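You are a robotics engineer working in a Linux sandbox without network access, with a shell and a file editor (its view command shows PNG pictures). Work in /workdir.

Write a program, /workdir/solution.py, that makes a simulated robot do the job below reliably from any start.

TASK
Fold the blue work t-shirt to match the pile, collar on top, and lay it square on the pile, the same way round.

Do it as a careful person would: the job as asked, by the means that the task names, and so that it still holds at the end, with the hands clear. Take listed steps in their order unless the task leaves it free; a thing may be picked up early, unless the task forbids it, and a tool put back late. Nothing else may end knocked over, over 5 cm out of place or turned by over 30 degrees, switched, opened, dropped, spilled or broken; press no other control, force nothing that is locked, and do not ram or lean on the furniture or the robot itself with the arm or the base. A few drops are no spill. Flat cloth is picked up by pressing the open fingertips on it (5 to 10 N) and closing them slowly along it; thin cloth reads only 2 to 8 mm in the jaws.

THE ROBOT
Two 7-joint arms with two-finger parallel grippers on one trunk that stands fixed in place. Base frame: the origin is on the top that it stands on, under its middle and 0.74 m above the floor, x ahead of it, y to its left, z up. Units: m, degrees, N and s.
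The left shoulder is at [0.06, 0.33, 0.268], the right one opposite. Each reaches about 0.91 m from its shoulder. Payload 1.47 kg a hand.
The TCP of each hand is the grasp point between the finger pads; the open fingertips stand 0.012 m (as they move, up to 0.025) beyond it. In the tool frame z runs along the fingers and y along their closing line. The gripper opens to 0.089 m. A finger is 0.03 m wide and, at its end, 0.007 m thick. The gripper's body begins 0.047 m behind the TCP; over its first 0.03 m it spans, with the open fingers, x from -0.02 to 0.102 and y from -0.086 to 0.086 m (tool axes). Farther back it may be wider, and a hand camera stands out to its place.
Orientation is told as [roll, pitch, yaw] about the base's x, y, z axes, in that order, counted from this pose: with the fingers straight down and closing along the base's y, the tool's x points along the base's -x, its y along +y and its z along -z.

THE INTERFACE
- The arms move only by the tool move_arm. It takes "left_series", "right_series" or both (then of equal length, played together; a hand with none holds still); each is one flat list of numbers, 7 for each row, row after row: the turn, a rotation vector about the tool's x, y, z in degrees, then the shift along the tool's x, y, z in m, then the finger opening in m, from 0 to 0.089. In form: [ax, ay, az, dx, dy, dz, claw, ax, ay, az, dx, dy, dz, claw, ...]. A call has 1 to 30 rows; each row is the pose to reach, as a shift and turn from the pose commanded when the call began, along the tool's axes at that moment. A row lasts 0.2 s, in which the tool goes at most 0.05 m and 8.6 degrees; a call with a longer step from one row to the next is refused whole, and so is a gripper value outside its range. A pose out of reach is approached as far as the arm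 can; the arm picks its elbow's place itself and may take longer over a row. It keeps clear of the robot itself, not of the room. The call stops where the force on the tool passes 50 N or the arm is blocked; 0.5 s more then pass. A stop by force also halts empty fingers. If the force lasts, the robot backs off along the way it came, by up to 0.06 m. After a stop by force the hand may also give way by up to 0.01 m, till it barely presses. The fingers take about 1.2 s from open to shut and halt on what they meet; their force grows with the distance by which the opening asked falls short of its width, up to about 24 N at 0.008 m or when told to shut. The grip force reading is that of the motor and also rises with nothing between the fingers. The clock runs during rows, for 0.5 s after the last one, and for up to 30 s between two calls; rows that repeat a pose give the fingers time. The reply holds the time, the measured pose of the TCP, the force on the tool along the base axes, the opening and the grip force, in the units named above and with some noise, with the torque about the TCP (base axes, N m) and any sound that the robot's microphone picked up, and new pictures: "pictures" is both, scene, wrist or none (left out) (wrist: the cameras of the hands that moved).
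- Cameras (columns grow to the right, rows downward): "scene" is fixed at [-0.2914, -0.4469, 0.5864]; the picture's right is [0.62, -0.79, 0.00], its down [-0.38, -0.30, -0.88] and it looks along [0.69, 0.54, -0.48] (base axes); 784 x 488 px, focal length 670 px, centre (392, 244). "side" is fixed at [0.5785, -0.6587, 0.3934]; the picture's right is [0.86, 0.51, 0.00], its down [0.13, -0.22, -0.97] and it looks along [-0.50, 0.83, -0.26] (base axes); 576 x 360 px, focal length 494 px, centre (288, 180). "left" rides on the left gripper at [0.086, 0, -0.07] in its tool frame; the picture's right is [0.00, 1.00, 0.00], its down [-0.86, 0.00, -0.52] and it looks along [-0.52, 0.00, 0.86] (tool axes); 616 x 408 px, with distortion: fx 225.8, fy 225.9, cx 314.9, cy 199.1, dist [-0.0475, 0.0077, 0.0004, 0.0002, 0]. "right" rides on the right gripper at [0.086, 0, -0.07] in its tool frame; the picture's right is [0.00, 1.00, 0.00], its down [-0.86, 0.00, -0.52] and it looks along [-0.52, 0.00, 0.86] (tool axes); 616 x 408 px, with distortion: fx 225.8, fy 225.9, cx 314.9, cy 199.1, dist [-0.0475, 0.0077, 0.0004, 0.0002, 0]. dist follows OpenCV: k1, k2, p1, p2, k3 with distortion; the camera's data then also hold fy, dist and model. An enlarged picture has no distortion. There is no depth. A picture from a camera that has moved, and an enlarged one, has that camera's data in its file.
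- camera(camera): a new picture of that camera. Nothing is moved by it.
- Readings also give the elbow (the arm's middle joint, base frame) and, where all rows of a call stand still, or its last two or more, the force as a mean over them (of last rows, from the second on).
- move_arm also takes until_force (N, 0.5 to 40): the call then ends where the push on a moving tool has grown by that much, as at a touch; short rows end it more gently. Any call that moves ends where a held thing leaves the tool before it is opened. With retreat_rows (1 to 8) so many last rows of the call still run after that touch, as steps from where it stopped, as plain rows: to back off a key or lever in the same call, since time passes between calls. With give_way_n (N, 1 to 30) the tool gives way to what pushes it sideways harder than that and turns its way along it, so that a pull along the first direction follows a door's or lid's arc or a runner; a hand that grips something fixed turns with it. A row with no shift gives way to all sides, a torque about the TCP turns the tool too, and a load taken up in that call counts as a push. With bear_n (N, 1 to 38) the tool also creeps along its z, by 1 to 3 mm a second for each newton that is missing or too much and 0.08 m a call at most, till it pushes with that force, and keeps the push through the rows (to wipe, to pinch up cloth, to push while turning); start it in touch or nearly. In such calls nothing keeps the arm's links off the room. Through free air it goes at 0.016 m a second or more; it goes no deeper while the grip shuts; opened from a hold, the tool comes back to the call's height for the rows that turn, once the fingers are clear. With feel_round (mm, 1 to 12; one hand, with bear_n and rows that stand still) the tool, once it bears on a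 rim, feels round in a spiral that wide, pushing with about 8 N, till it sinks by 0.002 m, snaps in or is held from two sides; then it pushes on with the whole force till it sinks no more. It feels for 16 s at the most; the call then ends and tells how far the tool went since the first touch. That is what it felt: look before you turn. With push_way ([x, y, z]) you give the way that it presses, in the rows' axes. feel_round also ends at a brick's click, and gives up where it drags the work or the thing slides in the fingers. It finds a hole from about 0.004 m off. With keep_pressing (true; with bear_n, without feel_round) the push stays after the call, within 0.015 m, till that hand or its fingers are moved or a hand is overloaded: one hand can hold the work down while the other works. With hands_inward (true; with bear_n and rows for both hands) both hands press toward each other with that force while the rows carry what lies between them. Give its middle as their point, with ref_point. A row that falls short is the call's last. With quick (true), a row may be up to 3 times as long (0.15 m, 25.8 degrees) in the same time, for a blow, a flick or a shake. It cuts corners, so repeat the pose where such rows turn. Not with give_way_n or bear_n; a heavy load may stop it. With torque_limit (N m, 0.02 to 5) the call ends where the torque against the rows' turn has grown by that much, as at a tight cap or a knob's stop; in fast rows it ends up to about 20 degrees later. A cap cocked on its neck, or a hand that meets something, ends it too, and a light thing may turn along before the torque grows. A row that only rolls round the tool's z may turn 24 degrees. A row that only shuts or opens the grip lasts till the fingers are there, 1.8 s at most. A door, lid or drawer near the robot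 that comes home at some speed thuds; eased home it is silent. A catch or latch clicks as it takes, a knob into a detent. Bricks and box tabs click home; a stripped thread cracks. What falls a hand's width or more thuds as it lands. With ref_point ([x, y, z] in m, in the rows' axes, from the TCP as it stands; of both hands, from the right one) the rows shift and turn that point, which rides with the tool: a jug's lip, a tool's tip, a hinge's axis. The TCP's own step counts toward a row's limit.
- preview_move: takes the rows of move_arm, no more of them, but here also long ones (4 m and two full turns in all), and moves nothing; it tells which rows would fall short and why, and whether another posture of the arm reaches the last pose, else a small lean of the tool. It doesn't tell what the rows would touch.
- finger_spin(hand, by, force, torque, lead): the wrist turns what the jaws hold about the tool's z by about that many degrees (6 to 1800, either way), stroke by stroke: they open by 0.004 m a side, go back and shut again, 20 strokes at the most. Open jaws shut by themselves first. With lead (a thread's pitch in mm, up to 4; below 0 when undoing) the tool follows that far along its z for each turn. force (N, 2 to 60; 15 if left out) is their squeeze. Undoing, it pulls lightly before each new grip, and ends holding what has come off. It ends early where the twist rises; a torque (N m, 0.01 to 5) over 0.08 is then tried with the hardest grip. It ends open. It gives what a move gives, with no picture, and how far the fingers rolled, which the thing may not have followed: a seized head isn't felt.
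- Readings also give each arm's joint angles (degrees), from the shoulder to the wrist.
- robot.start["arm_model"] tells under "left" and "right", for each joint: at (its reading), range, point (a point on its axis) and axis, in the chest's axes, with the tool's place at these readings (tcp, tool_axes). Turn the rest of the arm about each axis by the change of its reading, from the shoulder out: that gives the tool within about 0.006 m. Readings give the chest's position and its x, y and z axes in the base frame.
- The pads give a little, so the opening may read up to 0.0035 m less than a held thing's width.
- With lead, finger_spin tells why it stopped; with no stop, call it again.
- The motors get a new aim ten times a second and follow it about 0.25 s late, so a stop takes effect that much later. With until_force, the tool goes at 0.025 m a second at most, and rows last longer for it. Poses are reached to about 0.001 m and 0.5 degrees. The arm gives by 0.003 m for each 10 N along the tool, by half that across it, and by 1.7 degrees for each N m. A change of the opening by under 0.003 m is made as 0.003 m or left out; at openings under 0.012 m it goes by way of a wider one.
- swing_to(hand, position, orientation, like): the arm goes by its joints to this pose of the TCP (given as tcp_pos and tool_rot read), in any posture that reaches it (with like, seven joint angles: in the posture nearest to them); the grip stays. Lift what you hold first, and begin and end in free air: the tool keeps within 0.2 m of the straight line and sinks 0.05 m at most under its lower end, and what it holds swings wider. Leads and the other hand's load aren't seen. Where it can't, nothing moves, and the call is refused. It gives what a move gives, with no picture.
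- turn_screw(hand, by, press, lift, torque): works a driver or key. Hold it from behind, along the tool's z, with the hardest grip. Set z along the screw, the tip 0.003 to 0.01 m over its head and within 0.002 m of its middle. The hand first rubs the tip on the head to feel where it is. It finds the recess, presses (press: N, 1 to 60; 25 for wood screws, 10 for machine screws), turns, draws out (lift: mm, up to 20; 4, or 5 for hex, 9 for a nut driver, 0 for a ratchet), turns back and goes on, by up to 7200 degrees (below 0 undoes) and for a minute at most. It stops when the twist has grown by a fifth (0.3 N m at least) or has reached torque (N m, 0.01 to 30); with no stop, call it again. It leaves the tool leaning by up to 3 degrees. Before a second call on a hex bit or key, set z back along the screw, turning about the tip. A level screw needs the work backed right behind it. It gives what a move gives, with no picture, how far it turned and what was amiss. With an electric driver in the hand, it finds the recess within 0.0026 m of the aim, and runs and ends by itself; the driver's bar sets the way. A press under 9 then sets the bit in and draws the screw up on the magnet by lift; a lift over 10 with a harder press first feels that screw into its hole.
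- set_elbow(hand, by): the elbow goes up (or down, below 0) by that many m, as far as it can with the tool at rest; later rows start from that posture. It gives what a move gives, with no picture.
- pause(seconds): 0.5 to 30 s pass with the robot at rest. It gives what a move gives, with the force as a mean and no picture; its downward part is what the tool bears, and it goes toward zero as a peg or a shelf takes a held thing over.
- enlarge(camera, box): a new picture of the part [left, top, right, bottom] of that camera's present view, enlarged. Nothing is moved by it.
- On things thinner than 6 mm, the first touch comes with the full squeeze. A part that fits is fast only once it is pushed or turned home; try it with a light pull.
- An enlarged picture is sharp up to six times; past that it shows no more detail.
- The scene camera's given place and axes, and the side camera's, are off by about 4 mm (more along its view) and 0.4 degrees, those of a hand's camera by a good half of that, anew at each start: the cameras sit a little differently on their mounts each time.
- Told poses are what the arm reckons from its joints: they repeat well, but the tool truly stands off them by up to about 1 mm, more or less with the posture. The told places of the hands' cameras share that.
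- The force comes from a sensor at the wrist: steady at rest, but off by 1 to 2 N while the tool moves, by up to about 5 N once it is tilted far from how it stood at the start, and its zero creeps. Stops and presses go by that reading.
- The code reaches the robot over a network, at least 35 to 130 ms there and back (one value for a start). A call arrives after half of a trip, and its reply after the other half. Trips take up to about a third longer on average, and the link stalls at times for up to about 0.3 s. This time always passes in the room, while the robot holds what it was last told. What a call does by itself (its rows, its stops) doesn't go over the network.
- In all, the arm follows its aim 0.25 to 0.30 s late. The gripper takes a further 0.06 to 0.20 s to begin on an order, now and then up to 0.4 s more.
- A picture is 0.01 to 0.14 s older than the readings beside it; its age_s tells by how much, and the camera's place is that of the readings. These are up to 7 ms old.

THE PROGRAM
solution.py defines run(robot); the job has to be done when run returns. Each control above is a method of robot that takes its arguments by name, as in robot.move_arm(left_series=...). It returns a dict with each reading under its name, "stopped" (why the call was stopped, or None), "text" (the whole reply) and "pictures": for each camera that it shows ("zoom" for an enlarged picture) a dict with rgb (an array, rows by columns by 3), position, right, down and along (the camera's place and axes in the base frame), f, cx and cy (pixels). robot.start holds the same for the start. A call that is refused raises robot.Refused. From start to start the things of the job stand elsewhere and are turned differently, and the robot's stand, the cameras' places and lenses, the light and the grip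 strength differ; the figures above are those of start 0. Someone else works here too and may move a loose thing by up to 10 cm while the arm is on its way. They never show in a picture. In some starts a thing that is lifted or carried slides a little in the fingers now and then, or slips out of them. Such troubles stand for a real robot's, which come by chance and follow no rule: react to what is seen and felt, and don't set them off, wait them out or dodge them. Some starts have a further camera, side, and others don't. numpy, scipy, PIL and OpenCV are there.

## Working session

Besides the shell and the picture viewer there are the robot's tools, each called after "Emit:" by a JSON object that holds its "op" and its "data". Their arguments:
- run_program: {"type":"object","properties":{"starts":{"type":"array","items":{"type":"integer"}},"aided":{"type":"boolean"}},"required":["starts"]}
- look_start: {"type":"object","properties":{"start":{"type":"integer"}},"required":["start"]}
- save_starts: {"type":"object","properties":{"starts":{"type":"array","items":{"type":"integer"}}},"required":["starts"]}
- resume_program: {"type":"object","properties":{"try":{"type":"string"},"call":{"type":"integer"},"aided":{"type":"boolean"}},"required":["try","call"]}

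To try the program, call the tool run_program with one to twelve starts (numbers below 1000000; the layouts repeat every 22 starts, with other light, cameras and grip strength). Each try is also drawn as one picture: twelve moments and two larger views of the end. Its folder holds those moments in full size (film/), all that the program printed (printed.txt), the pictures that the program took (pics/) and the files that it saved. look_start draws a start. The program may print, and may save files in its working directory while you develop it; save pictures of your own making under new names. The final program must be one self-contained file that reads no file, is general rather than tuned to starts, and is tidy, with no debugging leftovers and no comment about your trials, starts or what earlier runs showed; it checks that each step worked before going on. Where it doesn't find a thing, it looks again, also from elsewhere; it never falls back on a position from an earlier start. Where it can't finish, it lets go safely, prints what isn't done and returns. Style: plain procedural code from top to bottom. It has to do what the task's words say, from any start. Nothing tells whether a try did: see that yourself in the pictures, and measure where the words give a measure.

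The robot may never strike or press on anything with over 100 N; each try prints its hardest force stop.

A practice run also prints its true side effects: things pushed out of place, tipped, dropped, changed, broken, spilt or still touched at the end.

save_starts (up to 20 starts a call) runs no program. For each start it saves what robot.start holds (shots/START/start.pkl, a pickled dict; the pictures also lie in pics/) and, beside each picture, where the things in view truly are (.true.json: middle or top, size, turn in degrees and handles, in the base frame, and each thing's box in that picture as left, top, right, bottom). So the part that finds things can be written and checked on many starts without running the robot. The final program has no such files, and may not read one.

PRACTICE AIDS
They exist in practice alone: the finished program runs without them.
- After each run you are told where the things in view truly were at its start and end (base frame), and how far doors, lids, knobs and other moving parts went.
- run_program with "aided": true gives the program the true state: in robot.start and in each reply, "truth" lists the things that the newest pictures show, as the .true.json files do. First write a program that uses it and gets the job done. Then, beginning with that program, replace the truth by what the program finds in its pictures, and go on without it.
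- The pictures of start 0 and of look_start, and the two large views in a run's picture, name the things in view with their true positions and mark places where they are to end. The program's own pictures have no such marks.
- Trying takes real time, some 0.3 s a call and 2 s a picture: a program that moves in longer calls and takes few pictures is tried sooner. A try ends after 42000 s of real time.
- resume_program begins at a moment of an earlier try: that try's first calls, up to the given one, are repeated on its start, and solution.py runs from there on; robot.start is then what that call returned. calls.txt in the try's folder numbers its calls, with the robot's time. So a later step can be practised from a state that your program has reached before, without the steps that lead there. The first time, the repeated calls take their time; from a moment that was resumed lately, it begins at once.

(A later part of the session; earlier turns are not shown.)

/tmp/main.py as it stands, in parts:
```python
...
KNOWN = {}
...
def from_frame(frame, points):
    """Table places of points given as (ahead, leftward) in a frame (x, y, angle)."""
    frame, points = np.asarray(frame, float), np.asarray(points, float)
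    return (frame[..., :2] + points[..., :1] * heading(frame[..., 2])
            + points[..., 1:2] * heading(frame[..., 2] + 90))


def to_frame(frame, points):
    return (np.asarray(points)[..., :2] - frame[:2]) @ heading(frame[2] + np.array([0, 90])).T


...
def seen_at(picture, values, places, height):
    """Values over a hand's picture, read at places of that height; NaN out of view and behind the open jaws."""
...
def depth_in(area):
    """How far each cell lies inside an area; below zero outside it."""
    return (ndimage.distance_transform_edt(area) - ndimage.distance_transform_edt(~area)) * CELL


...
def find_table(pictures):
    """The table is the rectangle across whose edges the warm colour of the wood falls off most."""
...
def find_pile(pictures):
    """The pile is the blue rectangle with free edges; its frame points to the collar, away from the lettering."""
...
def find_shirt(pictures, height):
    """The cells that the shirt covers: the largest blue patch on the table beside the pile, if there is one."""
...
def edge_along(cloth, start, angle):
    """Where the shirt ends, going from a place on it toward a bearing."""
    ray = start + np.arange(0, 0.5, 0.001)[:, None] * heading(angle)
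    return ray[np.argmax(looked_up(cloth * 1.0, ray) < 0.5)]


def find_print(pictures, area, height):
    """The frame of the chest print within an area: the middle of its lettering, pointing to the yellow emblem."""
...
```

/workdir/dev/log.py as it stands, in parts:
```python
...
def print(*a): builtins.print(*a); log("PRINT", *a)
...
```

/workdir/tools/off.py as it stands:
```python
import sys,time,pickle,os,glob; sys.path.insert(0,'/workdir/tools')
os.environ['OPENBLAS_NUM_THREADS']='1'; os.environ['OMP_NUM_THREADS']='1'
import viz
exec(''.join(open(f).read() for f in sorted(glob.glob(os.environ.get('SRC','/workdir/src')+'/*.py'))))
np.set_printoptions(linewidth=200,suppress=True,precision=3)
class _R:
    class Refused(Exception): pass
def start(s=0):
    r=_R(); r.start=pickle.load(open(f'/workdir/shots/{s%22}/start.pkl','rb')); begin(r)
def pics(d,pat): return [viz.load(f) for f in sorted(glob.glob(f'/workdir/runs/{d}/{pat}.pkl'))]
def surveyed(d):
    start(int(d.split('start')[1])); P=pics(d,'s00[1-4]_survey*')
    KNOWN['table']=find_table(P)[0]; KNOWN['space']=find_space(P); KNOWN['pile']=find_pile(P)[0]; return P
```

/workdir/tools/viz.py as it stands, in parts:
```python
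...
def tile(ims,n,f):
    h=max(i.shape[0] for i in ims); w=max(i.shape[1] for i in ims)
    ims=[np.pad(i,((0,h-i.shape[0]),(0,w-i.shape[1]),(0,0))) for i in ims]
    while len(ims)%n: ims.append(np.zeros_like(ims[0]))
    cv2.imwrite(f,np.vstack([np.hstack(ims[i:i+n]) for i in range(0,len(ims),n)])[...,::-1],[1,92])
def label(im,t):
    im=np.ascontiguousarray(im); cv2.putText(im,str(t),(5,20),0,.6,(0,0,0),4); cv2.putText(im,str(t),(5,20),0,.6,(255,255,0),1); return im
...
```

Emit:
{"op": "run_program", "data": {"starts": [500,501,502,503,504,505,506,507,508,509,510,511]}}

```text
start 500: the program ran to its end; ended at 332 s after 103 calls; force stops 0; side effects: none; picture: runs/045_start500/film.png
truly, at the start (base frame, m): blue work t-shirt middle [0.152, -0.049, 0.02], its own corners (two of the hem, then the upper outer ends) [[0.238, -0.27, 0.002], [0.073, 0.162, 0.002], [-0.023, 0.212, 0.017], [0.254, -0.346, 0.016]], the middle of its top edge [0.134, -0.036, 0.041], 28% lying open; folded work t-shirt middle [0.528, -0.394, 0.049], turned 124.0 degrees; folded work t-shirt middle [0.514, -0.39, 0.029], turned 125.0 degrees; folded work t-shirt middle [0.516, -0.4, 0.009], turned 123.0 degrees
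truly, at the end (base frame, m): blue work t-shirt middle [0.543, -0.388, 0.073], its own corners (two of the hem, then the upper outer ends) [[0.495, -0.564, 0.075], [0.364, -0.392, 0.062], [0.484, -0.451, 0.074], [0.472, -0.426, 0.08]], the middle of its top edge [0.405, -0.493, 0.061], 29% lying open

start 501: the program ran to its end; ended at 357 s after 103 calls; force stops 0; side effects: none; picture: runs/045_start501/film.png
truly, at the start (base frame, m): blue work t-shirt middle [0.206, 0.053, 0.02], its own corners (two of the hem, then the upper outer ends) [[0.295, 0.269, 0.002], [0.121, -0.157, 0.001], [0.153, -0.241, 0.017], [0.324, 0.341, 0.012]], the middle of its top edge [0.229, 0.014, 0.047], 29% lying open
truly, at the end (base frame, m): blue work t-shirt middle [0.241, 0.563, 0.074], its own corners (two of the hem, then the upper outer ends) [[0.338, 0.639, 0.065], [0.35, 0.501, 0.067], [0.345, 0.56, 0.069], [0.319, 0.579, 0.076]], the middle of its top edge [0.447, 0.589, 0.057], 31% lying open

start 502: the program ran to its end; ended at 345 s after 103 calls; force stops 0; side effects: none; picture: runs/045_start502/film.png
truly, at the start (base frame, m): blue work t-shirt middle [0.189, 0.013, 0.02], its own corners (two of the hem, then the upper outer ends) [[0.353, -0.155, 0.002], [0.022, 0.168, 0.002], [-0.076, 0.173, 0.013], [0.418, -0.188, 0.017]], the middle of its top edge [0.171, 0.004, 0.042], 28% lying open; folded work t-shirt middle [0.578, -0.443, 0.049], turned 128.0 degrees; folded work t-shirt middle [0.563, -0.441, 0.029], turned 129.0 degrees; folded work t-shirt middle [0.562, -0.448, 0.009], turned 127.0 degrees
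truly, at the end (base frame, m): blue work t-shirt middle [0.593, -0.438, 0.074], its own corners (two of the hem, then the upper outer ends) [[0.538, -0.611, 0.066], [0.404, -0.44, 0.072], [0.494, -0.487, 0.082], [0.537, -0.501, 0.072]], the middle of its top edge [0.443, -0.535, 0.061], 28% lying open

start 503: the program ran to its end; ended at 350 s after 103 calls; force stops 0; side effects: none; picture: runs/045_start503/film.png
truly, at the start (base frame, m): blue work t-shirt middle [0.299, 0.019, 0.019], its own corners (two of the hem, then the upper outer ends) [[0.481, -0.129, 0.002], [0.118, 0.157, 0.002], [0.023, 0.153, 0.015], [0.543, -0.164, 0.017]], the middle of its top edge [0.226, -0.053, 0.008], 30% lying open; folded work t-shirt middle [0.563, -0.407, 0.049], turned 139.0 degrees; folded work t-shirt middle [0.557, -0.414, 0.029], turned 140.0 degrees; folded work t-shirt middle [0.556, -0.421, 0.009], turned 137.0 degrees
truly, at the end (base frame, m): blue work t-shirt middle [0.567, -0.404, 0.07], its own corners (two of the hem, then the upper outer ends) [[0.555, -0.582, 0.064], [0.438, -0.478, 0.066], [0.507, -0.458, 0.073], [0.493, -0.492, 0.076]], the middle of its top edge [0.44, -0.531, 0.061], 30% lying open

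start 504: the program ran to its end; ended at 333 s after 98 calls; force stops 0; side effects: none; picture: runs/045_start504/film.png
truly, at the start (base frame, m): blue work t-shirt middle [0.35, 0.254, 0.019], its own corners (two of the hem, then the upper outer ends) [[0.436, 0.036, 0.002], [0.262, 0.463, 0.002], [0.183, 0.512, 0.012], [0.463, -0.031, 0.015]], the middle of its top edge [0.255, 0.235, 0.01], 30% lying open; folded work t-shirt middle [0.355, -0.235, 0.049], turned 99.0 degrees; folded work t-shirt middle [0.346, -0.234, 0.029], turned 100.0 degrees; folded work t-shirt middle [0.341, -0.244, 0.009], turned 98.0 degrees
truly, at the end (base frame, m): blue work t-shirt middle [0.376, -0.232, 0.072], its own corners (two of the hem, then the upper outer ends) [[0.24, -0.325, 0.07], [0.239, -0.196, 0.068], [0.274, -0.215, 0.064], [0.288, -0.196, 0.081]], the middle of its top edge [0.197, -0.274, 0.061], 28% lying open

start 505: the program ran to its end; ended at 352 s after 103 calls; force stops 0; side effects: none; picture: runs/045_start505/film.png
truly, at the start (base frame, m): blue work t-shirt middle [0.296, 0.019, 0.019], its own corners (two of the hem, then the upper outer ends) [[0.477, -0.129, 0.002], [0.116, 0.16, 0.002], [0.027, 0.151, 0.016], [0.534, -0.164, 0.017]], the middle of its top edge [0.222, -0.03, 0.035], 29% lying open; folded work t-shirt middle [0.54, -0.445, 0.049], turned 123.0 degrees; folded work t-shirt middle [0.527, -0.443, 0.029], turned 124.0 degrees; folded work t-shirt middle [0.528, -0.452, 0.009], turned 121.0 degrees
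truly, at the end (base frame, m): blue work t-shirt middle [0.556, -0.442, 0.071], its own corners (two of the hem, then the upper outer ends) [[0.467, -0.588, 0.068], [0.404, -0.492, 0.064], [0.495, -0.495, 0.068], [0.486, -0.477, 0.084]], the middle of its top edge [0.417, -0.544, 0.061], 27% lying open

start 506: the program ran to its end; ended at 373 s after 109 calls; force stops 0; side effects: none; picture: runs/045_start506/film.png
truly, at the start (base frame, m): blue work t-shirt middle [0.246, -0.046, 0.019], its own corners (two of the hem, then the upper outer ends) [[0.33, -0.265, 0.002], [0.164, 0.165, 0.001], [0.09, 0.211, 0.021], [0.361, -0.33, 0.013]], the middle of its top edge [0.156, -0.067, 0.015], 30% lying open
truly, at the end (base frame, m): blue work t-shirt middle [0.199, -0.596, 0.075], its own corners (two of the hem, then the upper outer ends) [[0.05, -0.634, 0.061], [0.079, -0.559, 0.082], [0.089, -0.564, 0.086], [0.123, -0.586, 0.09]], the middle of its top edge [0.01, -0.606, 0.061], 28% lying open

start 507: the program ran to its end; ended at 356 s after 103 calls; force stops 0; side effects: none; picture: runs/045_start507/film.png
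truly, at the start (base frame, m): blue work t-shirt middle [0.218, 0.029, 0.022], its own corners (two of the hem, then the upper outer ends) [[0.403, -0.118, 0.002], [0.044, 0.171, 0.002], [-0.056, 0.157, 0.02], [0.461, -0.167, 0.009]], the middle of its top edge [0.208, 0.021, 0.047], 28% lying open
truly, at the end (base frame, m): blue work t-shirt middle [0.609, -0.427, 0.073], its own corners (two of the hem, then the upper outer ends) [[0.565, -0.586, 0.063], [0.438, -0.479, 0.063], [0.552, -0.499, 0.075], [0.563, -0.508, 0.073]], the middle of its top edge [0.454, -0.503, 0.061], 29% lying open

start 508: the program ran to its end; ended at 339 s after 103 calls; force stops 0; side effects: none; picture: runs/045_start508/film.png
truly, at the start (base frame, m): blue work t-shirt middle [0.234, -0.008, 0.019], its own corners (two of the hem, then the upper outer ends) [[0.213, 0.228, 0.002], [0.253, -0.237, 0.002], [0.309, -0.301, 0.017], [0.197, 0.288, 0.016]], the middle of its top edge [0.345, -0.014, 0.011], 30% lying open
truly, at the end (base frame, m): blue work t-shirt middle [0.213, 0.572, 0.073], its own corners (two of the hem, then the upper outer ends) [[0.36, 0.644, 0.068], [0.33, 0.522, 0.066], [0.3, 0.531, 0.08], [0.306, 0.541, 0.086]], the middle of its top edge [0.395, 0.555, 0.061], 28% lying open

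start 509: the program ran to its end; ended at 332 s after 98 calls; force stops 0; side effects: none; picture: runs/045_start509/film.png
truly, at the start (base frame, m): blue work t-shirt middle [0.293, 0.327, 0.019], its own corners (two of the hem, then the upper outer ends) [[0.279, 0.091, 0.002], [0.301, 0.55, 0.002], [0.243, 0.627, 0.018], [0.28, 0.023, 0.012]], the middle of its top edge [0.209, 0.361, 0.034], 30% lying open; folded work t-shirt middle [0.362, -0.247, 0.049], turned 95.0 degrees; folded work t-shirt middle [0.353, -0.249, 0.029], turned 96.0 degrees
truly, at the end (base frame, m): blue work t-shirt middle [0.376, -0.245, 0.076], its own corners (two of the hem, then the upper outer ends) [[0.252, -0.352, 0.083], [0.257, -0.186, 0.063], [0.279, -0.262, 0.068], [0.279, -0.263, 0.078]], the middle of its top edge [0.196, -0.24, 0.06], 28% lying open

start 510: the program ran to its end; ended at 337 s after 98 calls; force stops 0; side effects: none; picture: runs/045_start510/film.png
truly, at the start (base frame, m): blue work t-shirt middle [0.273, 0.305, 0.019], its own corners (two of the hem, then the upper outer ends) [[0.363, 0.087, 0.002], [0.182, 0.511, 0.002], [0.101, 0.564, 0.023], [0.399, 0.024, 0.018]], the middle of its top edge [0.236, 0.299, 0.039], 29% lying open; folded work t-shirt middle [0.37, -0.26, 0.049], turned 88.0 degrees; folded work t-shirt middle [0.36, -0.254, 0.029], turned 90.0 degrees; folded work t-shirt middle [0.354, -0.257, 0.009], turned 87.0 degrees
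truly, at the end (base frame, m): blue work t-shirt middle [0.385, -0.255, 0.074], its own corners (two of the hem, then the upper outer ends) [[0.252, -0.337, 0.082], [0.258, -0.192, 0.065], [0.295, -0.23, 0.064], [0.312, -0.218, 0.082]], the middle of its top edge [0.195, -0.252, 0.061], 28% lying open

start 511: the program ran to its end; ended at 340 s after 103 calls; force stops 0; side effects: none; picture: runs/045_start511/film.png
truly, at the start (base frame, m): blue work t-shirt middle [0.28, 0.023, 0.019], its own corners (two of the hem, then the upper outer ends) [[0.471, -0.121, 0.002], [0.089, 0.144, 0.002], [0.005, 0.136, 0.01], [0.536, -0.15, 0.01]], the middle of its top edge [0.206, -0.06, 0.002], 31% lying open; folded work t-shirt middle [0.547, -0.457, 0.049], turned 142.0 degrees
truly, at the end (base frame, m): blue work t-shirt middle [0.551, -0.439, 0.074], its own corners (two of the hem, then the upper outer ends) [[0.5, -0.579, 0.07], [0.44, -0.51, 0.069], [0.484, -0.512, 0.082], [0.499, -0.521, 0.094]], the middle of its top edge [0.435, -0.574, 0.061], 28% lying open
```

```bash
cd /workdir; python3 tools/final.py '045*' 2>&1 | tail -14; for d in runs/045*; do echo $d $(cat $d/printed.txt 2>/dev/null); done
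```

```text
b16 045/500  sh  161 -142 mid  152 -144 back  137 -138 len  180 -185 | pile sh  139 -139 mid  138 -139 back  133 -140 len  174 -179 | over 23
C17 045/501  sh  154 -145 mid  151 -154 back  141 -157 len  200 -181 | pile sh  137 -137 mid  136 -138 back  131 -139 len  172 -177 | over 31
B18 045/502  sh  140 -158 mid  139 -146 back  140 -137 len  183 -188 | pile sh  138 -139 mid  137 -139 back  133 -141 len  174 -179 | over 20
B19 045/503  sh  165 -165 mid  151 -152 back  138 -140 len  187 -180 | pile sh  137 -138 mid  136 -138 back  131 -140 len  171 -178 | over 31
D20 045/504  sh  142 -136 mid  144 -138 back  135 -137 len  177 -188 | pile sh  139 -139 mid  137 -139 back  133 -141 len  172 -179 | over 17
B21 045/505  sh  158 -135 mid  151 -136 back  133 -137 len  179 -187 | pile sh  139 -140 mid  138 -141 back  133 -141 len  176 -179 | over 19
A0  045/506  sh  161 -135 mid  153 -135 back  144 -140 len  187 -184 | pile sh  139 -142 mid  137 -141 back  133 -139 len  174 -180 | over 22
B1  045/507  sh  159 -156 mid  154 -145 back  147 -139 len  181 -184 | pile sh  139 -139 mid  138 -140 back  133 -141 len  175 -179 | over 21
C2  045/508  sh  141 -144 mid  134 -141 back  131 -144 len  189 -180 | pile sh  139 -139 mid  138 -139 back  133 -138 len  176 -177 | over 18
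D3  045/509  sh  137 -155 mid  144 -148 back  146 -137 len  187 -184 | pile sh  138 -139 mid  137 -139 back  132 -141 len  172 -180 | over 26
D4  045/510  sh  140 -147 mid  141 -141 back  137 -141 len  186 -183 | pile sh  138 -138 mid  137 -139 back  133 -141 len  171 -179 | over 23
B5  045/511  sh  134 -153 mid  132 -147 back  134 -139 len  181 -190 | pile sh  139 -139 mid  137 -140 back  133 -141 len  175 -179 | over 17
runs/045_start500
runs/045_start501
runs/045_start502
runs/045_start503
runs/045_start504
runs/045_start505
runs/045_start506
runs/045_start507
runs/045_start508
runs/045_start509
runs/045_start510
runs/045_start511
```

View /workdir/view/a.jpg

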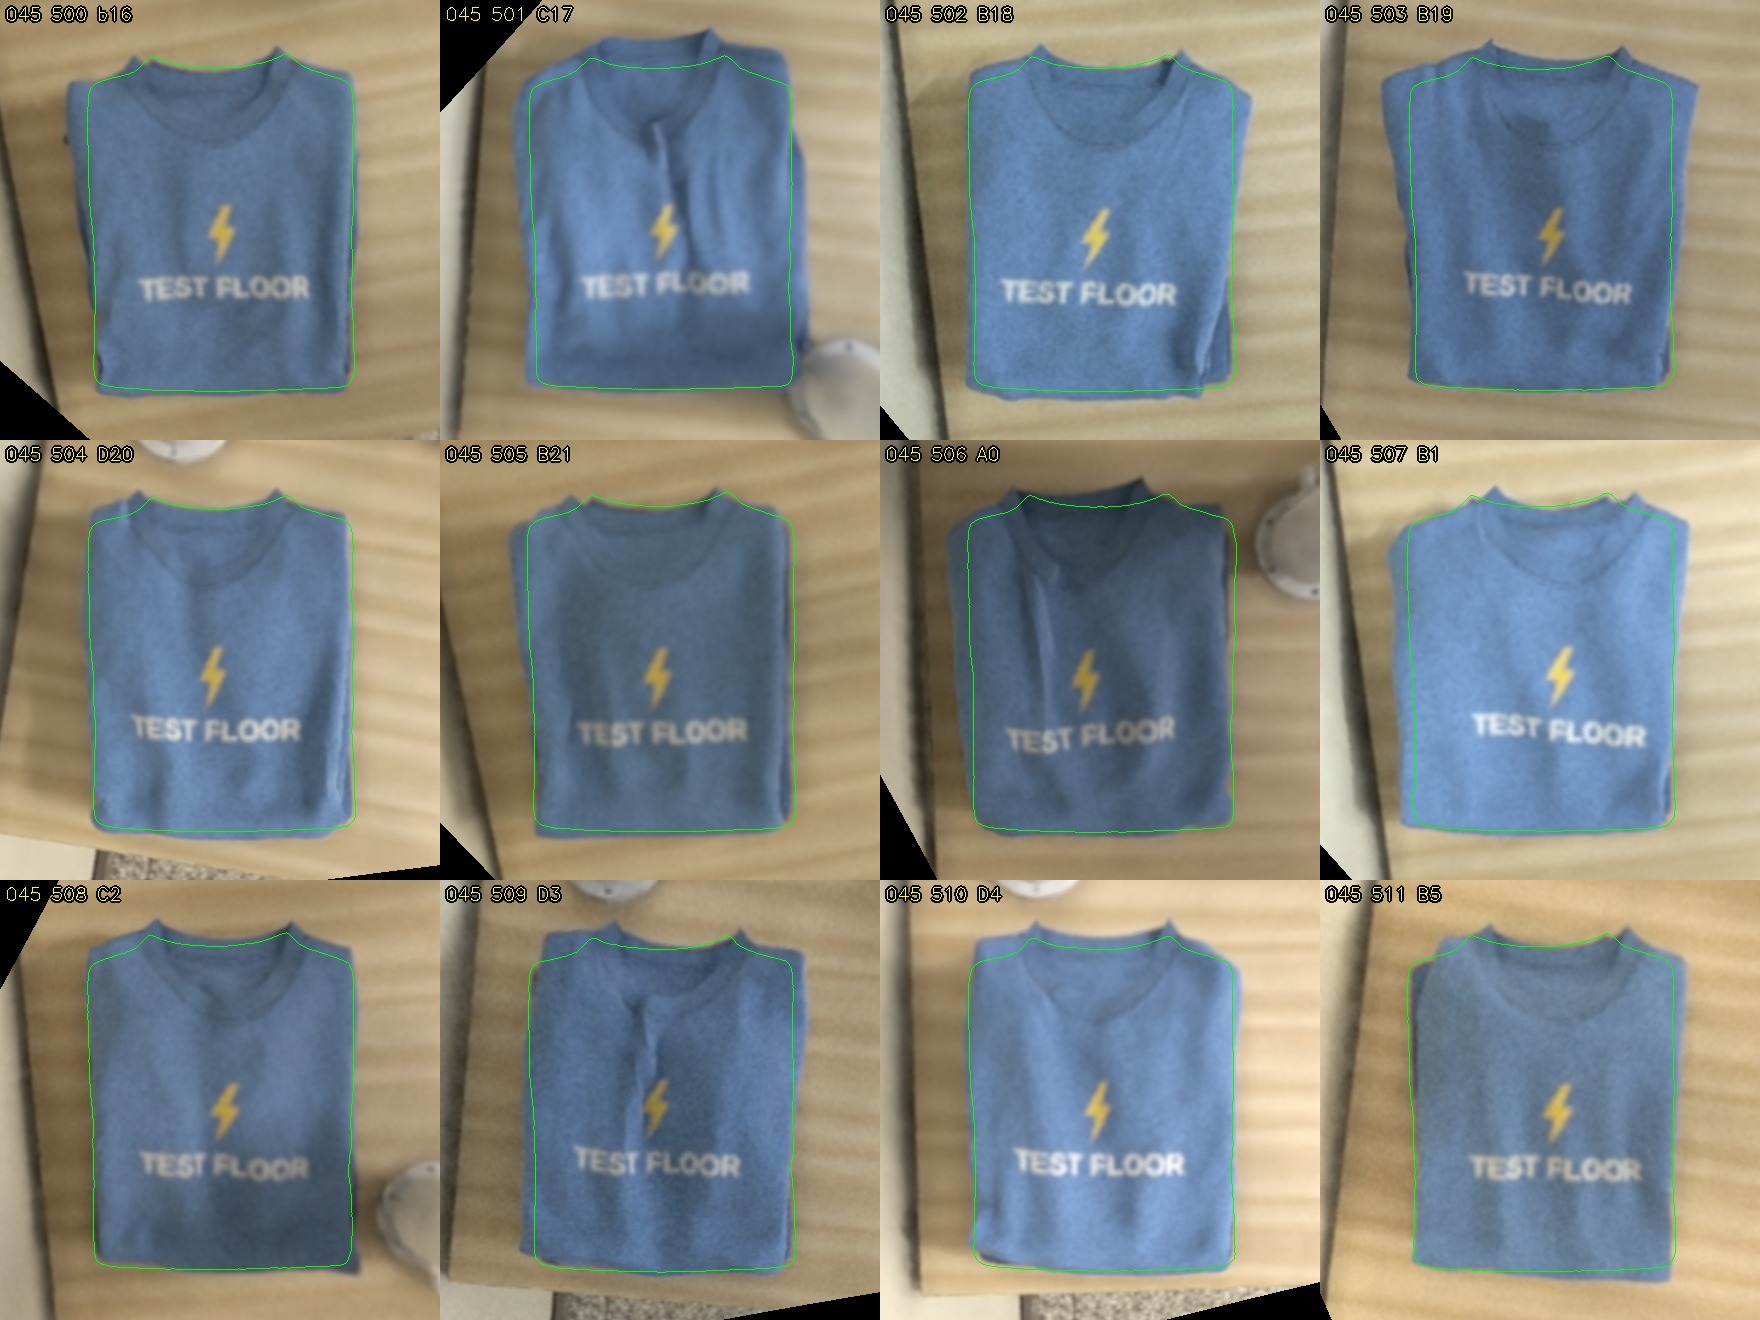

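```bash
cd /workdir; cat src/e_route.py; cat tools/final.py; ls runs/045_start503/pics | head -80 | tr '\n' ' '
```

```text
# ---------------------------------------------------------------- routes for two hands with the shirt

HOVER = 0.13

# The side folds run this far from the shirt's middle. The strip is narrower than the pile, as it spreads on the way there.
FOLD_ASIDE = 0.129
# A side fold is held this far from the shoulder's edge and from the hem, with about this span between the hands.
SHOULDER_INSET, HEM_INSET, SPAN = 0.024, 0.055, 0.57
# The strip is held this far behind its lettering, and this far to either side of its middle.
# Held wider, its sides swing out; held closer, its collar buckles.
CREASE_BEHIND, CREASE_ASIDE = 0.108, 0.063

# The ways that lay the hem open, as (ahead, height, widest spread), by where the shirt is held.
FROM_SLEEVES = [(-0.035, 0.56, 0.65), (0.085, 0.43, 0.63), (0.185, 0.32, 0.61), (0.21, 0.21, 0.56), (0.175, 0.08, 0.5)]
FROM_SHOULDERS = [(-0.045, 0.62, 0.56), (0.0, 0.5, 0.56), (0.19, 0.3, 0.53), (0.24, 0.2, 0.52), (0.24, 0.08, 0.5)]


def free_room(places, overhang):
    """How far places lie from the pile, the robot's feet and a line that far beyond the table's edges."""
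    room = np.minimum(overhang - outside(KNOWN["table"], TABLE, places), outside(KNOWN["pile"], FOLDED - 0.03, places) - 0.01)
    for x, y, _, radius in STAND_BALLS[STAND_BALLS[:, 2] < 0.15]:
        room = np.minimum(room, np.linalg.norm(places - (x, y), axis=-1) - radius + 0.01)
    return room


def places_for(outline, stations, ahead, count, overhang=0.0):
    """Good frames, pointing roughly to the bearing ahead, for laying cloth down; each with a cost.

    The outline of the cloth is given for the frame's left half, the stations of the hands as pairs.
    """
    spots, step, half = GRID[::3, ::3], 3 * CELL, 80
    room = np.float32(free_room(spots, overhang))
    inside = room > 0
    found = []
    for off in range(-60, 61, 5):
        corners = np.int32(np.round(from_frame((0, 0, ahead + off), mirrored(outline)) / step + half))
        shape = cv2.fillConvexPoly(np.zeros((2 * half + 1,) * 2, np.uint8), cv2.convexHull(corners), 1).T
        gaps = cv2.erode(room, shape)[inside]
        frames = np.c_[spots[inside], np.full(len(gaps), ahead + off)]
        hands = left_first(from_frame(frames[:, None, None], np.reshape(stations, (-1, 2, 2))))
        reach, to_other = (np.linalg.norm(hands - KNOWN["shoulders"][::order], axis=-1) for order in (1, -1))
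        strain = ((0.21 / np.minimum(reach, to_other)) ** 4 + (reach / 0.62) ** 8
                  + (np.maximum(0.05 - outside(KNOWN["pile"], FOLDED, hands), 0) / 0.02) ** 2
                  + (np.maximum(0.09 - looked_up(KNOWN["space"], hands), 0) / 0.03) ** 2)
        costs = (np.maximum(0.04 - gaps, 0) / 0.017) ** 3 + strain.sum((1, 2)) + (off / 35) ** 2
        found.append((costs.min(), off, frames[costs.argmin()]))
    chosen = []
    for cost, _, frame in sorted(found):
        if all(abs(frame[2] - other[2]) >= 20 and cost < least + 8 for least, other in chosen):
            chosen.append((cost, frame))
    return chosen[:count]


def hands_at(frame, ahead, spread):
    """Places for the two hands, side by side across a frame."""
    return left_first(from_frame(frame, mirrored([(ahead, spread / 2)])))


def left_first(points):
    return np.take_along_axis(points, np.argsort(-points[..., 1:], -2), -2)


def tip_rise(lean):
    """How far the middle of a leaning fingertip stands above its lower edge."""
    return 0.017 * np.sin(np.radians(np.abs(lean)))


def stop(points, height, grips, firmness):
    """Aims for both hands. A grip is a facing, counted from the line from the right hand to the left, and a lean."""
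    line = bearing(points[0] - points[1])
    return np.array([aim((*point, height + tip_rise(lean)), line + turn, firmness, lean)
                     for point, (turn, lean) in zip(points, grips)])


def upright_grips(*facings):
    return itertools.product([(facing, 0) for facing in facings], repeat=2)


def part_way(first, last, share):
    """Two hands' places on the way between two pairs of places; they turn so that the arms don't cross."""
    lines = np.array([first[0] - first[1], last[0] - last[1]])
    shares = np.array([1 - share, share])
    line = heading(90 + shares @ wrapped(bearing(lines) - 90)) * (shares @ np.linalg.norm(lines, axis=1))
    return shares @ [first.mean(0), last.mean(0)] + np.outer([0.5, -0.5], line)


def route(price, points, grips, pinching, lift, frame, slack, lay, hem, berths=(0.22, 0.22)):
    """The aims for the legs of one handling: down to two points, up through (share of the way, height)
    to a slack spread, apart, along a frame through (ahead, height, widest spread), and away.

    The hem then lies toward the given bearing. On the way up each shoulder is given a berth by its
    own hand and by the other.
    """
    laid = [(hands_at(frame, ahead, spread), height) for ahead, height, spread in [(*lay[0][:2], slack), *lay]]
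    lifted = [(part_way(points, laid[0][0], share), height) for share, height in lift]
    for (pair, height), side in itertools.product(lifted, (0, 1)):
        ways = np.linspace(pair[side], pair[1 - side], 9) - KNOWN["shoulders"][side]
        lacks = np.linspace(*berths, 9) / np.linalg.norm(ways, axis=1) - 1
        pair += ways[lacks.argmax()] * max(lacks.max(), 0) * min(height / 0.3, 1)
    legs = {"hover": [stop(points, HOVER, grips, LEAVING)],
            "down": [stop(points, height, grips, pinching) for height in (0.06, 0.008)],
            "lift": [stop(*each, grips, CARRYING) for each in lifted] + [stop(*laid[0], grips, LAYING)],
            "apart": [stop(*laid[1], grips, LAYING)],
            "lay": [stop(*each, grips, LAYING) for each in laid[2:]],
            "away": [stop(laid[-1][0], laid[-1][1] + 0.1, grips, LEAVING)]}
    return {"price": price, "hem": wrapped(hem), "aims": legs}


def solved(route, guess, rounds):
    """A route made into a plan, with a cost and with postures for each leg, improved from a guess at them."""
    cost, run = solve(np.concatenate(list(route["aims"].values())), guess, rounds)
    legs = np.split(run, np.cumsum([len(aims) for aims in route["aims"].values()]))
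    taken = as_followed(run)
    clash, drift = crowding(taken, 0), np.abs(taken[::4] - run).max()
    cost += route["price"] + crowding(taken, 1) / 3 + 5 * clash + max(drift - 5, 0) / 2
    return dict(route, **dict(zip(route["aims"], legs)), run=run, cost=cost, clash=clash)


def ranked(routes, tries, keep=4):
    """The best plans for some routes, each of which has a price; the best first.

    Each further try takes the best plan for one of the better routes and begins it with one arm held differently.
    While the best plan is poor, up to four times as many tries are made.
    """
    def distinct(plans):
        kept = []
        for plan in sorted(plans, key=lambda plan: plan["cost"]):
            if all(np.abs(plan["run"] - other["run"]).max() > 30 for other in kept):
                kept.append(plan)
        return kept

    plans = distinct(solved(each, first_guess(np.concatenate(list(each["aims"].values()))), 8) for each in routes)
    for number in range(1, 4 * tries + 1):
        leaders = [plan for rank, plan in enumerate(plans)
                   if all(plan["aims"] is not other["aims"] for other in plans[:rank])]
        plan = leaders[(RANDOM.geometric(0.3) - 1) % len(leaders)]
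        aims, side = np.concatenate(list(plan["aims"].values())), RANDOM.integers(2)
        posture = plan["run"][0].copy()
        posture[side] = first_guess(aims[:1])[0, side] + RANDOM.normal(0, [25, 10, 40, 5, 30, 15, 30])
        plans = distinct(plans + [solved(plan, tracked(aims, posture), 8)])
        if number % tries == 0:
            plans = distinct(plans + [solved(plan, plan["run"], 40) for plan in plans[:keep]])
            if plans[0]["cost"] < plans[0]["price"] + 50:
                break
    return plans[:keep]


def sleeve_routes(ends, ahead, lay):
    """Routes for laying the hem open along that way, with the collar roughly toward the bearing ahead."""
    _, height, spread = lay[0]
    lift = [(0.12, 0.13), (0.35, 0.27), (0.6, 0.4), (0.85, height - 0.06)]
    outline = [(-0.075, 0.24), (0.14, 0.29), (0.2, 0.26), (0.305, 0.1)]
    stations = mirrored([(-0.04, 0.3), (0, 0.215), (0.17, 0.3), (0.21, 0.25)])
    slack = min(np.linalg.norm(ends[0] - ends[1]), spread - 0.1)
    return [route(price, left_first(ends), grips, PLUCKING, lift, frame, slack, lay, frame[2] + 180)
            for price, frame in places_for(outline, stations, ahead, 2)
            for grips in upright_grips(0, -90, 180)]


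def hem_routes(corners, ahead):
    """Routes for laying the shirt flat, with a pleat to shorten it and the hem roughly toward the bearing ahead."""
    lift = [(0.05, 0.14), (0.2, 0.30), (0.45, 0.46), (0.72, 0.61)]
    lay = [(-0.01, 0.695, 0.44)] + [(ahead, height, 0.423) for ahead, height in [
        (0.1, 0.555), (0.195, 0.44), (0.24, 0.39), (0.088, 0.235), (0.215, 0.13), (0.298, 0.048), (0.321, 0.014)]]
    outline = [(-0.01, 0.07), (0.075, 0.2), (0.14, 0.28), (0.23, 0.3), (0.375, 0.24)]
    stations = mirrored([(0.02, 0.215), (0.1, 0.215), (0.32, 0.215)])
    slack = min(np.linalg.norm(corners[0] - corners[1]), 0.39)
    return [route(price, left_first(corners), grips, PLUCKING, lift, frame, slack, lay, frame[2])
            for price, frame in places_for(outline, stations, ahead, 3, 0.01)
            for grips in upright_grips(ahead + 135, ahead + 45)]


def strip_routes(fold_lines, doubts):
    """Routes for the side folds from the ends (shoulder, hem) of the left and the right fold line.

    Each line comes with a doubt whether its shoulder lies flat.
    """
    lift = [(0.05, 0.13), (0.25, 0.27), (0.5, 0.38), (0.75, 0.46)]
    lay = [(ahead, height, SPAN + 0.02) for ahead, height in [
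        (0.09, 0.507), (-0.032, 0.372), (-0.118, 0.312), (-0.139, 0.253), (-0.012, 0.141), (0.048, 0.076), (0.106, 0.018)]]
    outline = [(-SPAN / 2 - 0.035, 0.13), (SPAN / 2 + 0.015, 0.13), (SPAN / 2 + 0.045, 0.07)]
    stations = [((SPAN / 2, aside), (-SPAN / 2, aside)) for aside in (-FOLD_ASIDE, 0, FOLD_ASIDE)]
    stations.append(mirrored([(-0.03, 0.13)]))
    strips = sorted((price + onward_cost(moved(strip, (-0.04, 0))), tuple(strip))
                    for collar in (90, -90) for price, strip in places_for(outline, stations, collar, 3, 0.03))
    return [dict(route(price + 60 * doubt ** 3, line if strip[2] > 0 else line[::-1], grips, PINCHING, lift,
                       moved(strip, (0, 0), turn), SPAN - 0.04, lay, strip[2] + 180), doubt=doubt)
            for price, strip in strips[:3] for turn, line, doubt in zip((90, -90), fold_lines, doubts)
            for grips in upright_grips(0, 180)]


def crease_grips(far, beyond, ease):
    """Ways to hold the strip: the grips at the pinch and the leans over the pile.

    A hand that leans outward more than it did at the pinch pushes its side of the strip in. So a hand that must lean,
    for its reach or to leave room for the other, does so from the start, and the other rights itself on the way.
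    """
    lean = np.interp(beyond, (-0.1, -0.01), (25, 45))
    manners = [((lean - 25 * ease, lean), (10, 0))] + [((0, -5), (20, 28))] * int(beyond < -0.1)
    for manner, senses in itertools.product(manners, itertools.product((1, -1), repeat=2)):
        first, last = np.roll(manner, far, 0).T * senses
        if last.min() > -30:
            yield [(180 * (side != (senses[side] > 0)), first[side]) for side in (0, 1)], last


def pile_routes(crease, ease=0.0):
    """Routes onto the pile from the frame in the middle of the strip's crease.

    The collar is let down beyond the pile, as far as the arms allow, and is drawn smooth over the pile's edge.
    The hands twist the strip into one arch for that. Where the near arm stands in the way or the far one lacks reach,
    the far hand holds the strip nearer to its edge. The strip drifts toward a far hand that leans or holds wide, so both
    hands keep to the other side; where they can't, the far hand dips, which swings the collar away from it.
    With more ease, up to 1, less is asked of the arms.
    """
    pile, far = KNOWN["pile"], 1 - pile_side()
    (ahead, aside), (near_ahead, near_aside) = to_frame(pile, KNOWN["shoulders"][[far, 1 - far]])
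    beyond = abs(aside) - reach_left(ahead - 0.17, 0.33)
    room, wider = 0.215 - 0.05 * ease, np.clip((beyond - CREASE_ASIDE) / 3, 0, 0.011)
    if near_ahead > 0:
        room, wider = np.clip(near_ahead + (0.095 if abs(near_aside) > FOLDED[1] / 2 else -0.113), 0.155, room), 0.01
    holds, gap = np.sign(aside) * np.roll([CREASE_ASIDE + wider, -CREASE_ASIDE], far), abs(aside) - CREASE_ASIDE - wider
    touch = np.clip(ahead + reach_left(gap - min(5 * wider, 0.036), 0.33), 0.155, room)
    lift = [(0, 0.2), (0.08, 0.37), (0.28, 0.425), (0.48, 0.425), (0.67, 0.425), (0.84, 0.425)]
    way = [(0.006 - touch, 0.355), (-touch, 0.33), (0.028 - touch, 0.27), (0.02 - touch / 2, 0.21), (0.025, 0.15),
           (0.08, 0.1), (0.11, 0.06), (0.132, 0.04), (0.15, 0.025)]
    lay = [(along, PILE_HEIGHT + height, np.ptp(holds) + 0.01) for along, height in way]
    drift = 0.002 + 0.6 * wider
    routes = []
    for grips, leans in crease_grips(far, beyond, ease):
        routes.append(route(0, from_frame(crease, np.c_[[0, 0], holds]), grips, HALVING, lift,
                            moved(pile, (0, holds.mean()), 180), np.ptp(holds) - 0.01, lay, pile[2] + 180, (0.26, 0.16)))
        legs = routes[-1]["aims"]
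        for aims, (along, height) in zip(legs["lift"][-1:] + legs["apart"] + legs["lay"], way[:1] + way):
            wanted = drift * np.interp(height, (0.025, 0.1), (0.4, 1))
            shift = min(wanted, reach_left(ahead + along, height) - gap)
            dip = max(drift + gap - reach_left(ahead - touch, 0.33), 0) / 2.5 * np.interp(height, (0.04, 0.27), (0, 1))
            aims[:, :2] -= shift * heading(pile[2] + 90 * np.sign(aside))
            aims[:, 2] += tip_rise(leans) - tip_rise(aims[:, 4]) - dip * np.sign(holds * aside)
            aims[:, 3] += 22 * (1 - ease) * np.sign(holds) * np.interp(height, (0.1, 0.27), (0, 1))
            aims[:, 4], aims[:, 5:] = leans, ARCHING
    return routes


def reach_left(across, height):
    """How far a hand reaches one way when it is that far from its shoulder the other way, and that high over the pile."""
    return np.sqrt(max(REACH ** 2 - across ** 2 - (PILE_HEIGHT + height - KNOWN["chest"][2]) ** 2, 0))


def pile_side():
    """The arm that stands nearer to the pile."""
    return np.linalg.norm(KNOWN["shoulders"] - KNOWN["pile"][:2], axis=1).argmin()


def onward_cost(crease):
    """How hard it would be to bring a strip with that crease over the pile."""
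    routes = [dict(each, aims={leg: each["aims"][leg] for leg in ("hover", "down", "lift")}) for each in pile_routes(crease)]
    return ranked(routes, 8, 2)[0]["cost"]


# judge runs of the final build from pics/: pile before (green outline) and pack after, in the pile's frame
exec(open('/workdir/tools/off.py').read())
import json,shutil
KIND={**{k:'A' for k in (0,6,10)},**{k:'B' for k in (1,5,9,11,12,18,19,21)},15:'b',16:'b',**{k:'C' for k in (2,7,17)},**{k:'D' for k in (3,4,8,13,14,20)}}
def load(f):
    p={k:np.array(v) if isinstance(v,list) else v for k,v in json.load(open(f[:-3]+'json')).items()}; p['rgb']=cv2.imread(f)[...,::-1].copy(); return p
S=440; res=.46/S; ims=[]; L=np.stack(np.meshgrid(*[np.arange(S)*-res+.23]*2,indexing='ij'),-1)
def outline(p,F,h):
    m=ndimage.binary_fill_holes(ndimage.binary_opening(np.nan_to_num(blueness(p,from_frame(F,L),h))>0.02,iterations=2)); lab=ndimage.label(m)[0]; m=lab==lab[S//2,S//2]; Q=L[m]*1000
    band=lambda a,b:Q[(Q[:,0]>a)&(Q[:,0]<b),1]
    return m,f"sh {band(80,200).max():4.0f} {band(80,200).min():4.0f} mid {band(-40,40).max():4.0f} {band(-40,40).min():4.0f} back {band(-200,-80).max():4.0f} {band(-200,-80).min():4.0f} len {Q[:,0].max():4.0f} {Q[:,0].min():4.0f}"
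for d in sorted(sum([glob.glob('runs/'+a) for a in sys.argv[1].split(',')],[])):
    s=int(d.split('start')[1]); start(s)
    if not os.path.exists(d+'/kept'): shutil.copytree(d+'/pics',d+'/kept')
    P=[load(f) for f in sorted(glob.glob(d+'/kept/*t.png')) if '/000_' not in f]
    KNOWN['table']=find_table(P[:4])[0]; KNOWN['pile']=find_pile(P[:4])[0]
    V=[p for p in P[4:] if np.linalg.norm(p['position']-P[4]['position'])<.04]
    view_of_pile=lambda:[V[0]]; measure_pile(); F=KNOWN['pile']
    m0,t0=outline(V[0],F,.055); m1,t1=outline(V[-1],F,.07); over=ndimage.distance_transform_edt(~m0)[m1].max()*res*1000
    print(f'{KIND[s%22]}{s%22:<2} {d[5:8]}/{s:<4}',t1,'| pile',t0,'| over %.0f'%over)
    im=np.uint8(255*(np.nan_to_num(np.stack([seen_at(V[-1],V[-1]['rgb'][...,c]*1.,from_frame(F,L),.072) for c in range(3)],-1))/255)**.75).copy()
    cv2.drawContours(im,cv2.findContours(np.uint8(m0),0,1)[0],-1,(0,255,0),1); ims.append(viz.label(im,d[5:].replace('_start',' ')+f' {KIND[s%22]}{s%22}'))
viz.tile(ims,4,'view/a.jpg')
000_left.json 000_left.png 000_right.json 000_right.png 000_scene.json 000_scene.png 000_side.json 000_side.png 004_left.json 004_left.png 005_right.json 005_right.png 008_left.json 008_left.png 009_right.json 009_right.png 014_right.json 014_right.png 019_left.json 019_left.png 020_right.json 020_right.png 027_left.json 027_left.png 028_right.json 028_right.png 045_left.json 045_left.png 046_right.json 046_right.png 053_left.json 053_left.png 054_right.json 054_right.png 071_left.json 071_left.png 072_right.json 072_right.png 078_left.json 078_left.png 079_right.json 079_right.png 096_right.json 096_right.png 100_left.json 100_left.png 101_right.json 101_right.png 107_left.json 107_left.png 108_right.json 108_right.png 125_right.json 125_right.png 
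```

```bash
cd /workdir && cat src/a_head.py; ls tools; cat tools/off.py; ls -d runs/*/pics | sed 's/_start.*//' | uniq -c
```

```text
"""Fold the t-shirt like those on the pile and lay it on top of them.

The shirt is handled four times, each time with both hands:
1. It is hung from its sleeves and laid down so that the hem lies open.
2. It is hung from the hem and laid down front up, with the shoulders flat.
3. It is hung from one side fold and laid down over the other: a strip as wide as the pile.
4. The strip is hung from its middle, which halves it, and is laid on the pile, collar first.

Places are in the base frame, in m and degrees. Pairs are in the order left hand, right hand.
"""
import itertools
import re

import cv2
import numpy as np
from scipy import ndimage, sparse
from scipy.linalg import block_diag
from scipy.spatial.transform import Rotation, Slerp

HANDS = ("left", "right")
WIDE_OPEN = 0.089
FINGERTIP = 0.0246
REACH = 0.914

SHIRT_WIDTH = 0.48
FOLDED = np.array([0.35, 0.275])
LETTERING_BEHIND = 0.072
PILE_HEIGHT = 0.06
TABLE = np.array([1.2, 0.7])

# Maps of the workplace, as seen from above, have a value for each of these places.
CELL = 0.002
GRID = np.stack(np.meshgrid(np.arange(-0.5, 1.1, CELL), np.arange(-1.0, 1.0, CELL), indexing="ij"), -1)

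# What the program knows: the robot, its last reply, its arms, the table and the pile.
KNOWN = {}
RANDOM = np.random.default_rng(0)


class Setback(Exception):
    """A step did not work. A second argument names the step to go back to."""


# ---------------------------------------------------------------- plane geometry

def heading(angle):
    return np.stack([np.cos(np.radians(angle)), np.sin(np.radians(angle))], -1)


def bearing(vector):
    return np.degrees(np.arctan2(vector[..., 1], vector[..., 0]))


def wrapped(angle):
    return (angle + 180) % 360 - 180


def from_frame(frame, points):
    """Table places of points given as (ahead, leftward) in a frame (x, y, angle)."""
    frame, points = np.asarray(frame, float), np.asarray(points, float)
    return (frame[..., :2] + points[..., :1] * heading(frame[..., 2])
            + points[..., 1:2] * heading(frame[..., 2] + 90))


def to_frame(frame, points):
    return (np.asarray(points)[..., :2] - frame[:2]) @ heading(frame[2] + np.array([0, 90])).T


def moved(frame, point, turn=0.0):
    return np.array([*from_frame(frame, point), frame[2] + turn])


def mirrored(points):
    return np.array([(ahead, sign * aside) for ahead, aside in points for sign in (1, -1)])


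def outside(frame, size, points):
    """How far points lie outside a rectangle about a frame; below zero inside it."""
    over = np.abs(to_frame(frame, points)) - size / 2
    return np.linalg.norm(np.maximum(over, 0), axis=-1) + np.minimum(over.max(-1), 0)


def looked_up(values, points):
    """The values of a map at some points."""
    cells = (points[..., :2] - GRID[0, 0]) / CELL
    return ndimage.map_coordinates(values, np.moveaxis(cells, -1, 0), order=1, mode="nearest")


begins.py
beyond.py
build.sh
cache.py
cal.py
cal2.py
costs.py
cuffs.py
cupn.py
cups.py
draw.py
edges.py
elbows.py
fake.py
fake4.py
final.py
firsts.py
flare.py
flats.py
gap10.py
gap11.py
gapD.py
hangs.py
lands.py
last.sh
lat.py
leans.py
logs.sh
mids.py
necks.py
off.py
orth.py
ov.py
p1.py
p2dir.py
p3from1.py
p4.py
p4brief.py
p4each.py
p4plan.py
packs.py
piles.py
places3.py
plantest.py
posts.py
replan.py
resume.py
ridges.py
rooms.py
row9.py
sheet.py
skew.py
stages.py
strips.py
sub.py
t1.py
t2.py
t3.py
t4.py
t5.py
tilts.py
tints.py
tops.py
trace.py
viz.py
import sys,time,pickle,os,glob; sys.path.insert(0,'/workdir/tools')
os.environ['OPENBLAS_NUM_THREADS']='1'; os.environ['OMP_NUM_THREADS']='1'
import viz
exec(''.join(open(f).read() for f in sorted(glob.glob(os.environ.get('SRC','/workdir/src')+'/*.py'))))
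np.set_printoptions(linewidth=200,suppress=True,precision=3)
class _R:
    class Refused(Exception): pass
def start(s=0):
    r=_R(); r.start=pickle.load(open(f'/workdir/shots/{s%22}/start.pkl','rb')); begin(r)
def pics(d,pat): return [viz.load(f) for f in sorted(glob.glob(f'/workdir/runs/{d}/{pat}.pkl'))]
def surveyed(d):
    start(int(d.split('start')[1])); P=pics(d,'s00[1-4]_survey*')
    KNOWN['table']=find_table(P)[0]; KNOWN['space']=find_space(P); KNOWN['pile']=find_pile(P)[0]; return P
      1 runs/026
      6 runs/027
      6 runs/028
      6 runs/029
      6 runs/030
      6 runs/031
      6 runs/032
     12 runs/036
      6 runs/037
     12 runs/038
     12 runs/039
     12 runs/040
     12 runs/041
     12 runs/042
     12 runs/043
     12 runs/044
     12 runs/045
```

```bash
cd /workdir && cat > tools/strips2.py <<'EOF'
# strips before P4 from pics/ of final-build runs
exec(open('/workdir/tools/off.py').read())
import json
def load(f):
    p={k:np.array(v) if isinstance(v,list) else v for k,v in json.load(open(f[:-3]+'json')).items()}; p['rgb']=cv2.imread(f)[...,::-1].copy(); return p
res=.0014; L=np.stack(np.meshgrid(np.arange(.3,-.5,-res),np.arange(.2,-.2,-res),indexing='ij'),-1); ims=[]
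for d in sorted(sum([glob.glob('runs/'+a) for a in sys.argv[1].split(',')],[])):
    s=int(d.split('start')[1]); start(s)
    P=[load(f) for f in sorted(glob.glob(d+'/kept/*t.png')) if '/000_' not in f]
    KNOWN['table']=find_table(P[:4])[0]; KNOWN['pile']=find_pile(P[:4])[0]
    Q=P[-5:-3]; cloth=find_shirt(Q,.008); lt=find_print(Q,depth_in(cloth)>.02,.012)
    w=[[to_frame(lt,edge_along(cloth,from_frame(lt,(a,0)),lt[2]+t))[1] for t in (90,-90)] for a in (-.38,-.25,-.108,0,.1,.18)]
    print(s,s%22,' '.join('%4.0f %4.0f |'%(1000*a,1000*b) for a,b in w))
    p=min(Q,key=lambda p:np.linalg.norm(p['position'][:2]-from_frame(lt,(.1,0))))
    im=np.uint8(255*(np.nan_to_num(np.stack([seen_at(p,p['rgb'][...,c]*1.,from_frame(lt,L),.01) for c in range(3)],-1))/255)**.75).copy()
    ims.append(viz.label(im,str(s)))
viz.tile(ims,6,'view/a.jpg')
EOF
python3 tools/strips2.py '045*'
```

```text
500 16  119 -140 |  121 -139 |  123 -125 |  127 -120 |  137 -111 |  149 -103 |
501 17  135 -130 |  139 -134 |  141 -132 |  143 -132 |  147 -122 |  146 -121 |
502 18  141  -80 |  115 -122 |  118 -118 |  114 -116 |  113 -118 |  108 -125 |
503 19  138 -113 |  140 -120 |  136 -130 |  134 -132 |  136 -131 |  132 -122 |
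504 20  116 -144 |  120 -135 |  123 -128 |  122 -128 |  129 -121 |  135 -113 |
505 21  132 -119 |  126 -126 |  126 -121 |  124 -116 |  129 -114 |  128 -111 |
506 0  120 -156 |  121 -140 |  124 -143 |  123 -141 |  125 -138 |  123 -136 |
507 1  146 -118 |  145 -113 |  149 -108 |  152 -108 |  158 -105 |  159 -101 |
508 2  118 -129 |  122 -141 |  123 -136 |  126 -129 |  134 -123 |  136 -120 |
509 3  126 -156 |  124 -145 |  124 -144 |  126 -142 |  130 -143 |  127 -131 |
510 4  126 -149 |  129 -137 |  124 -136 |  123 -138 |  125 -137 |  123 -130 |
511 5  122 -110 |  128 -118 |  132 -121 |  132 -115 |  140 -109 |  124 -104 |
```

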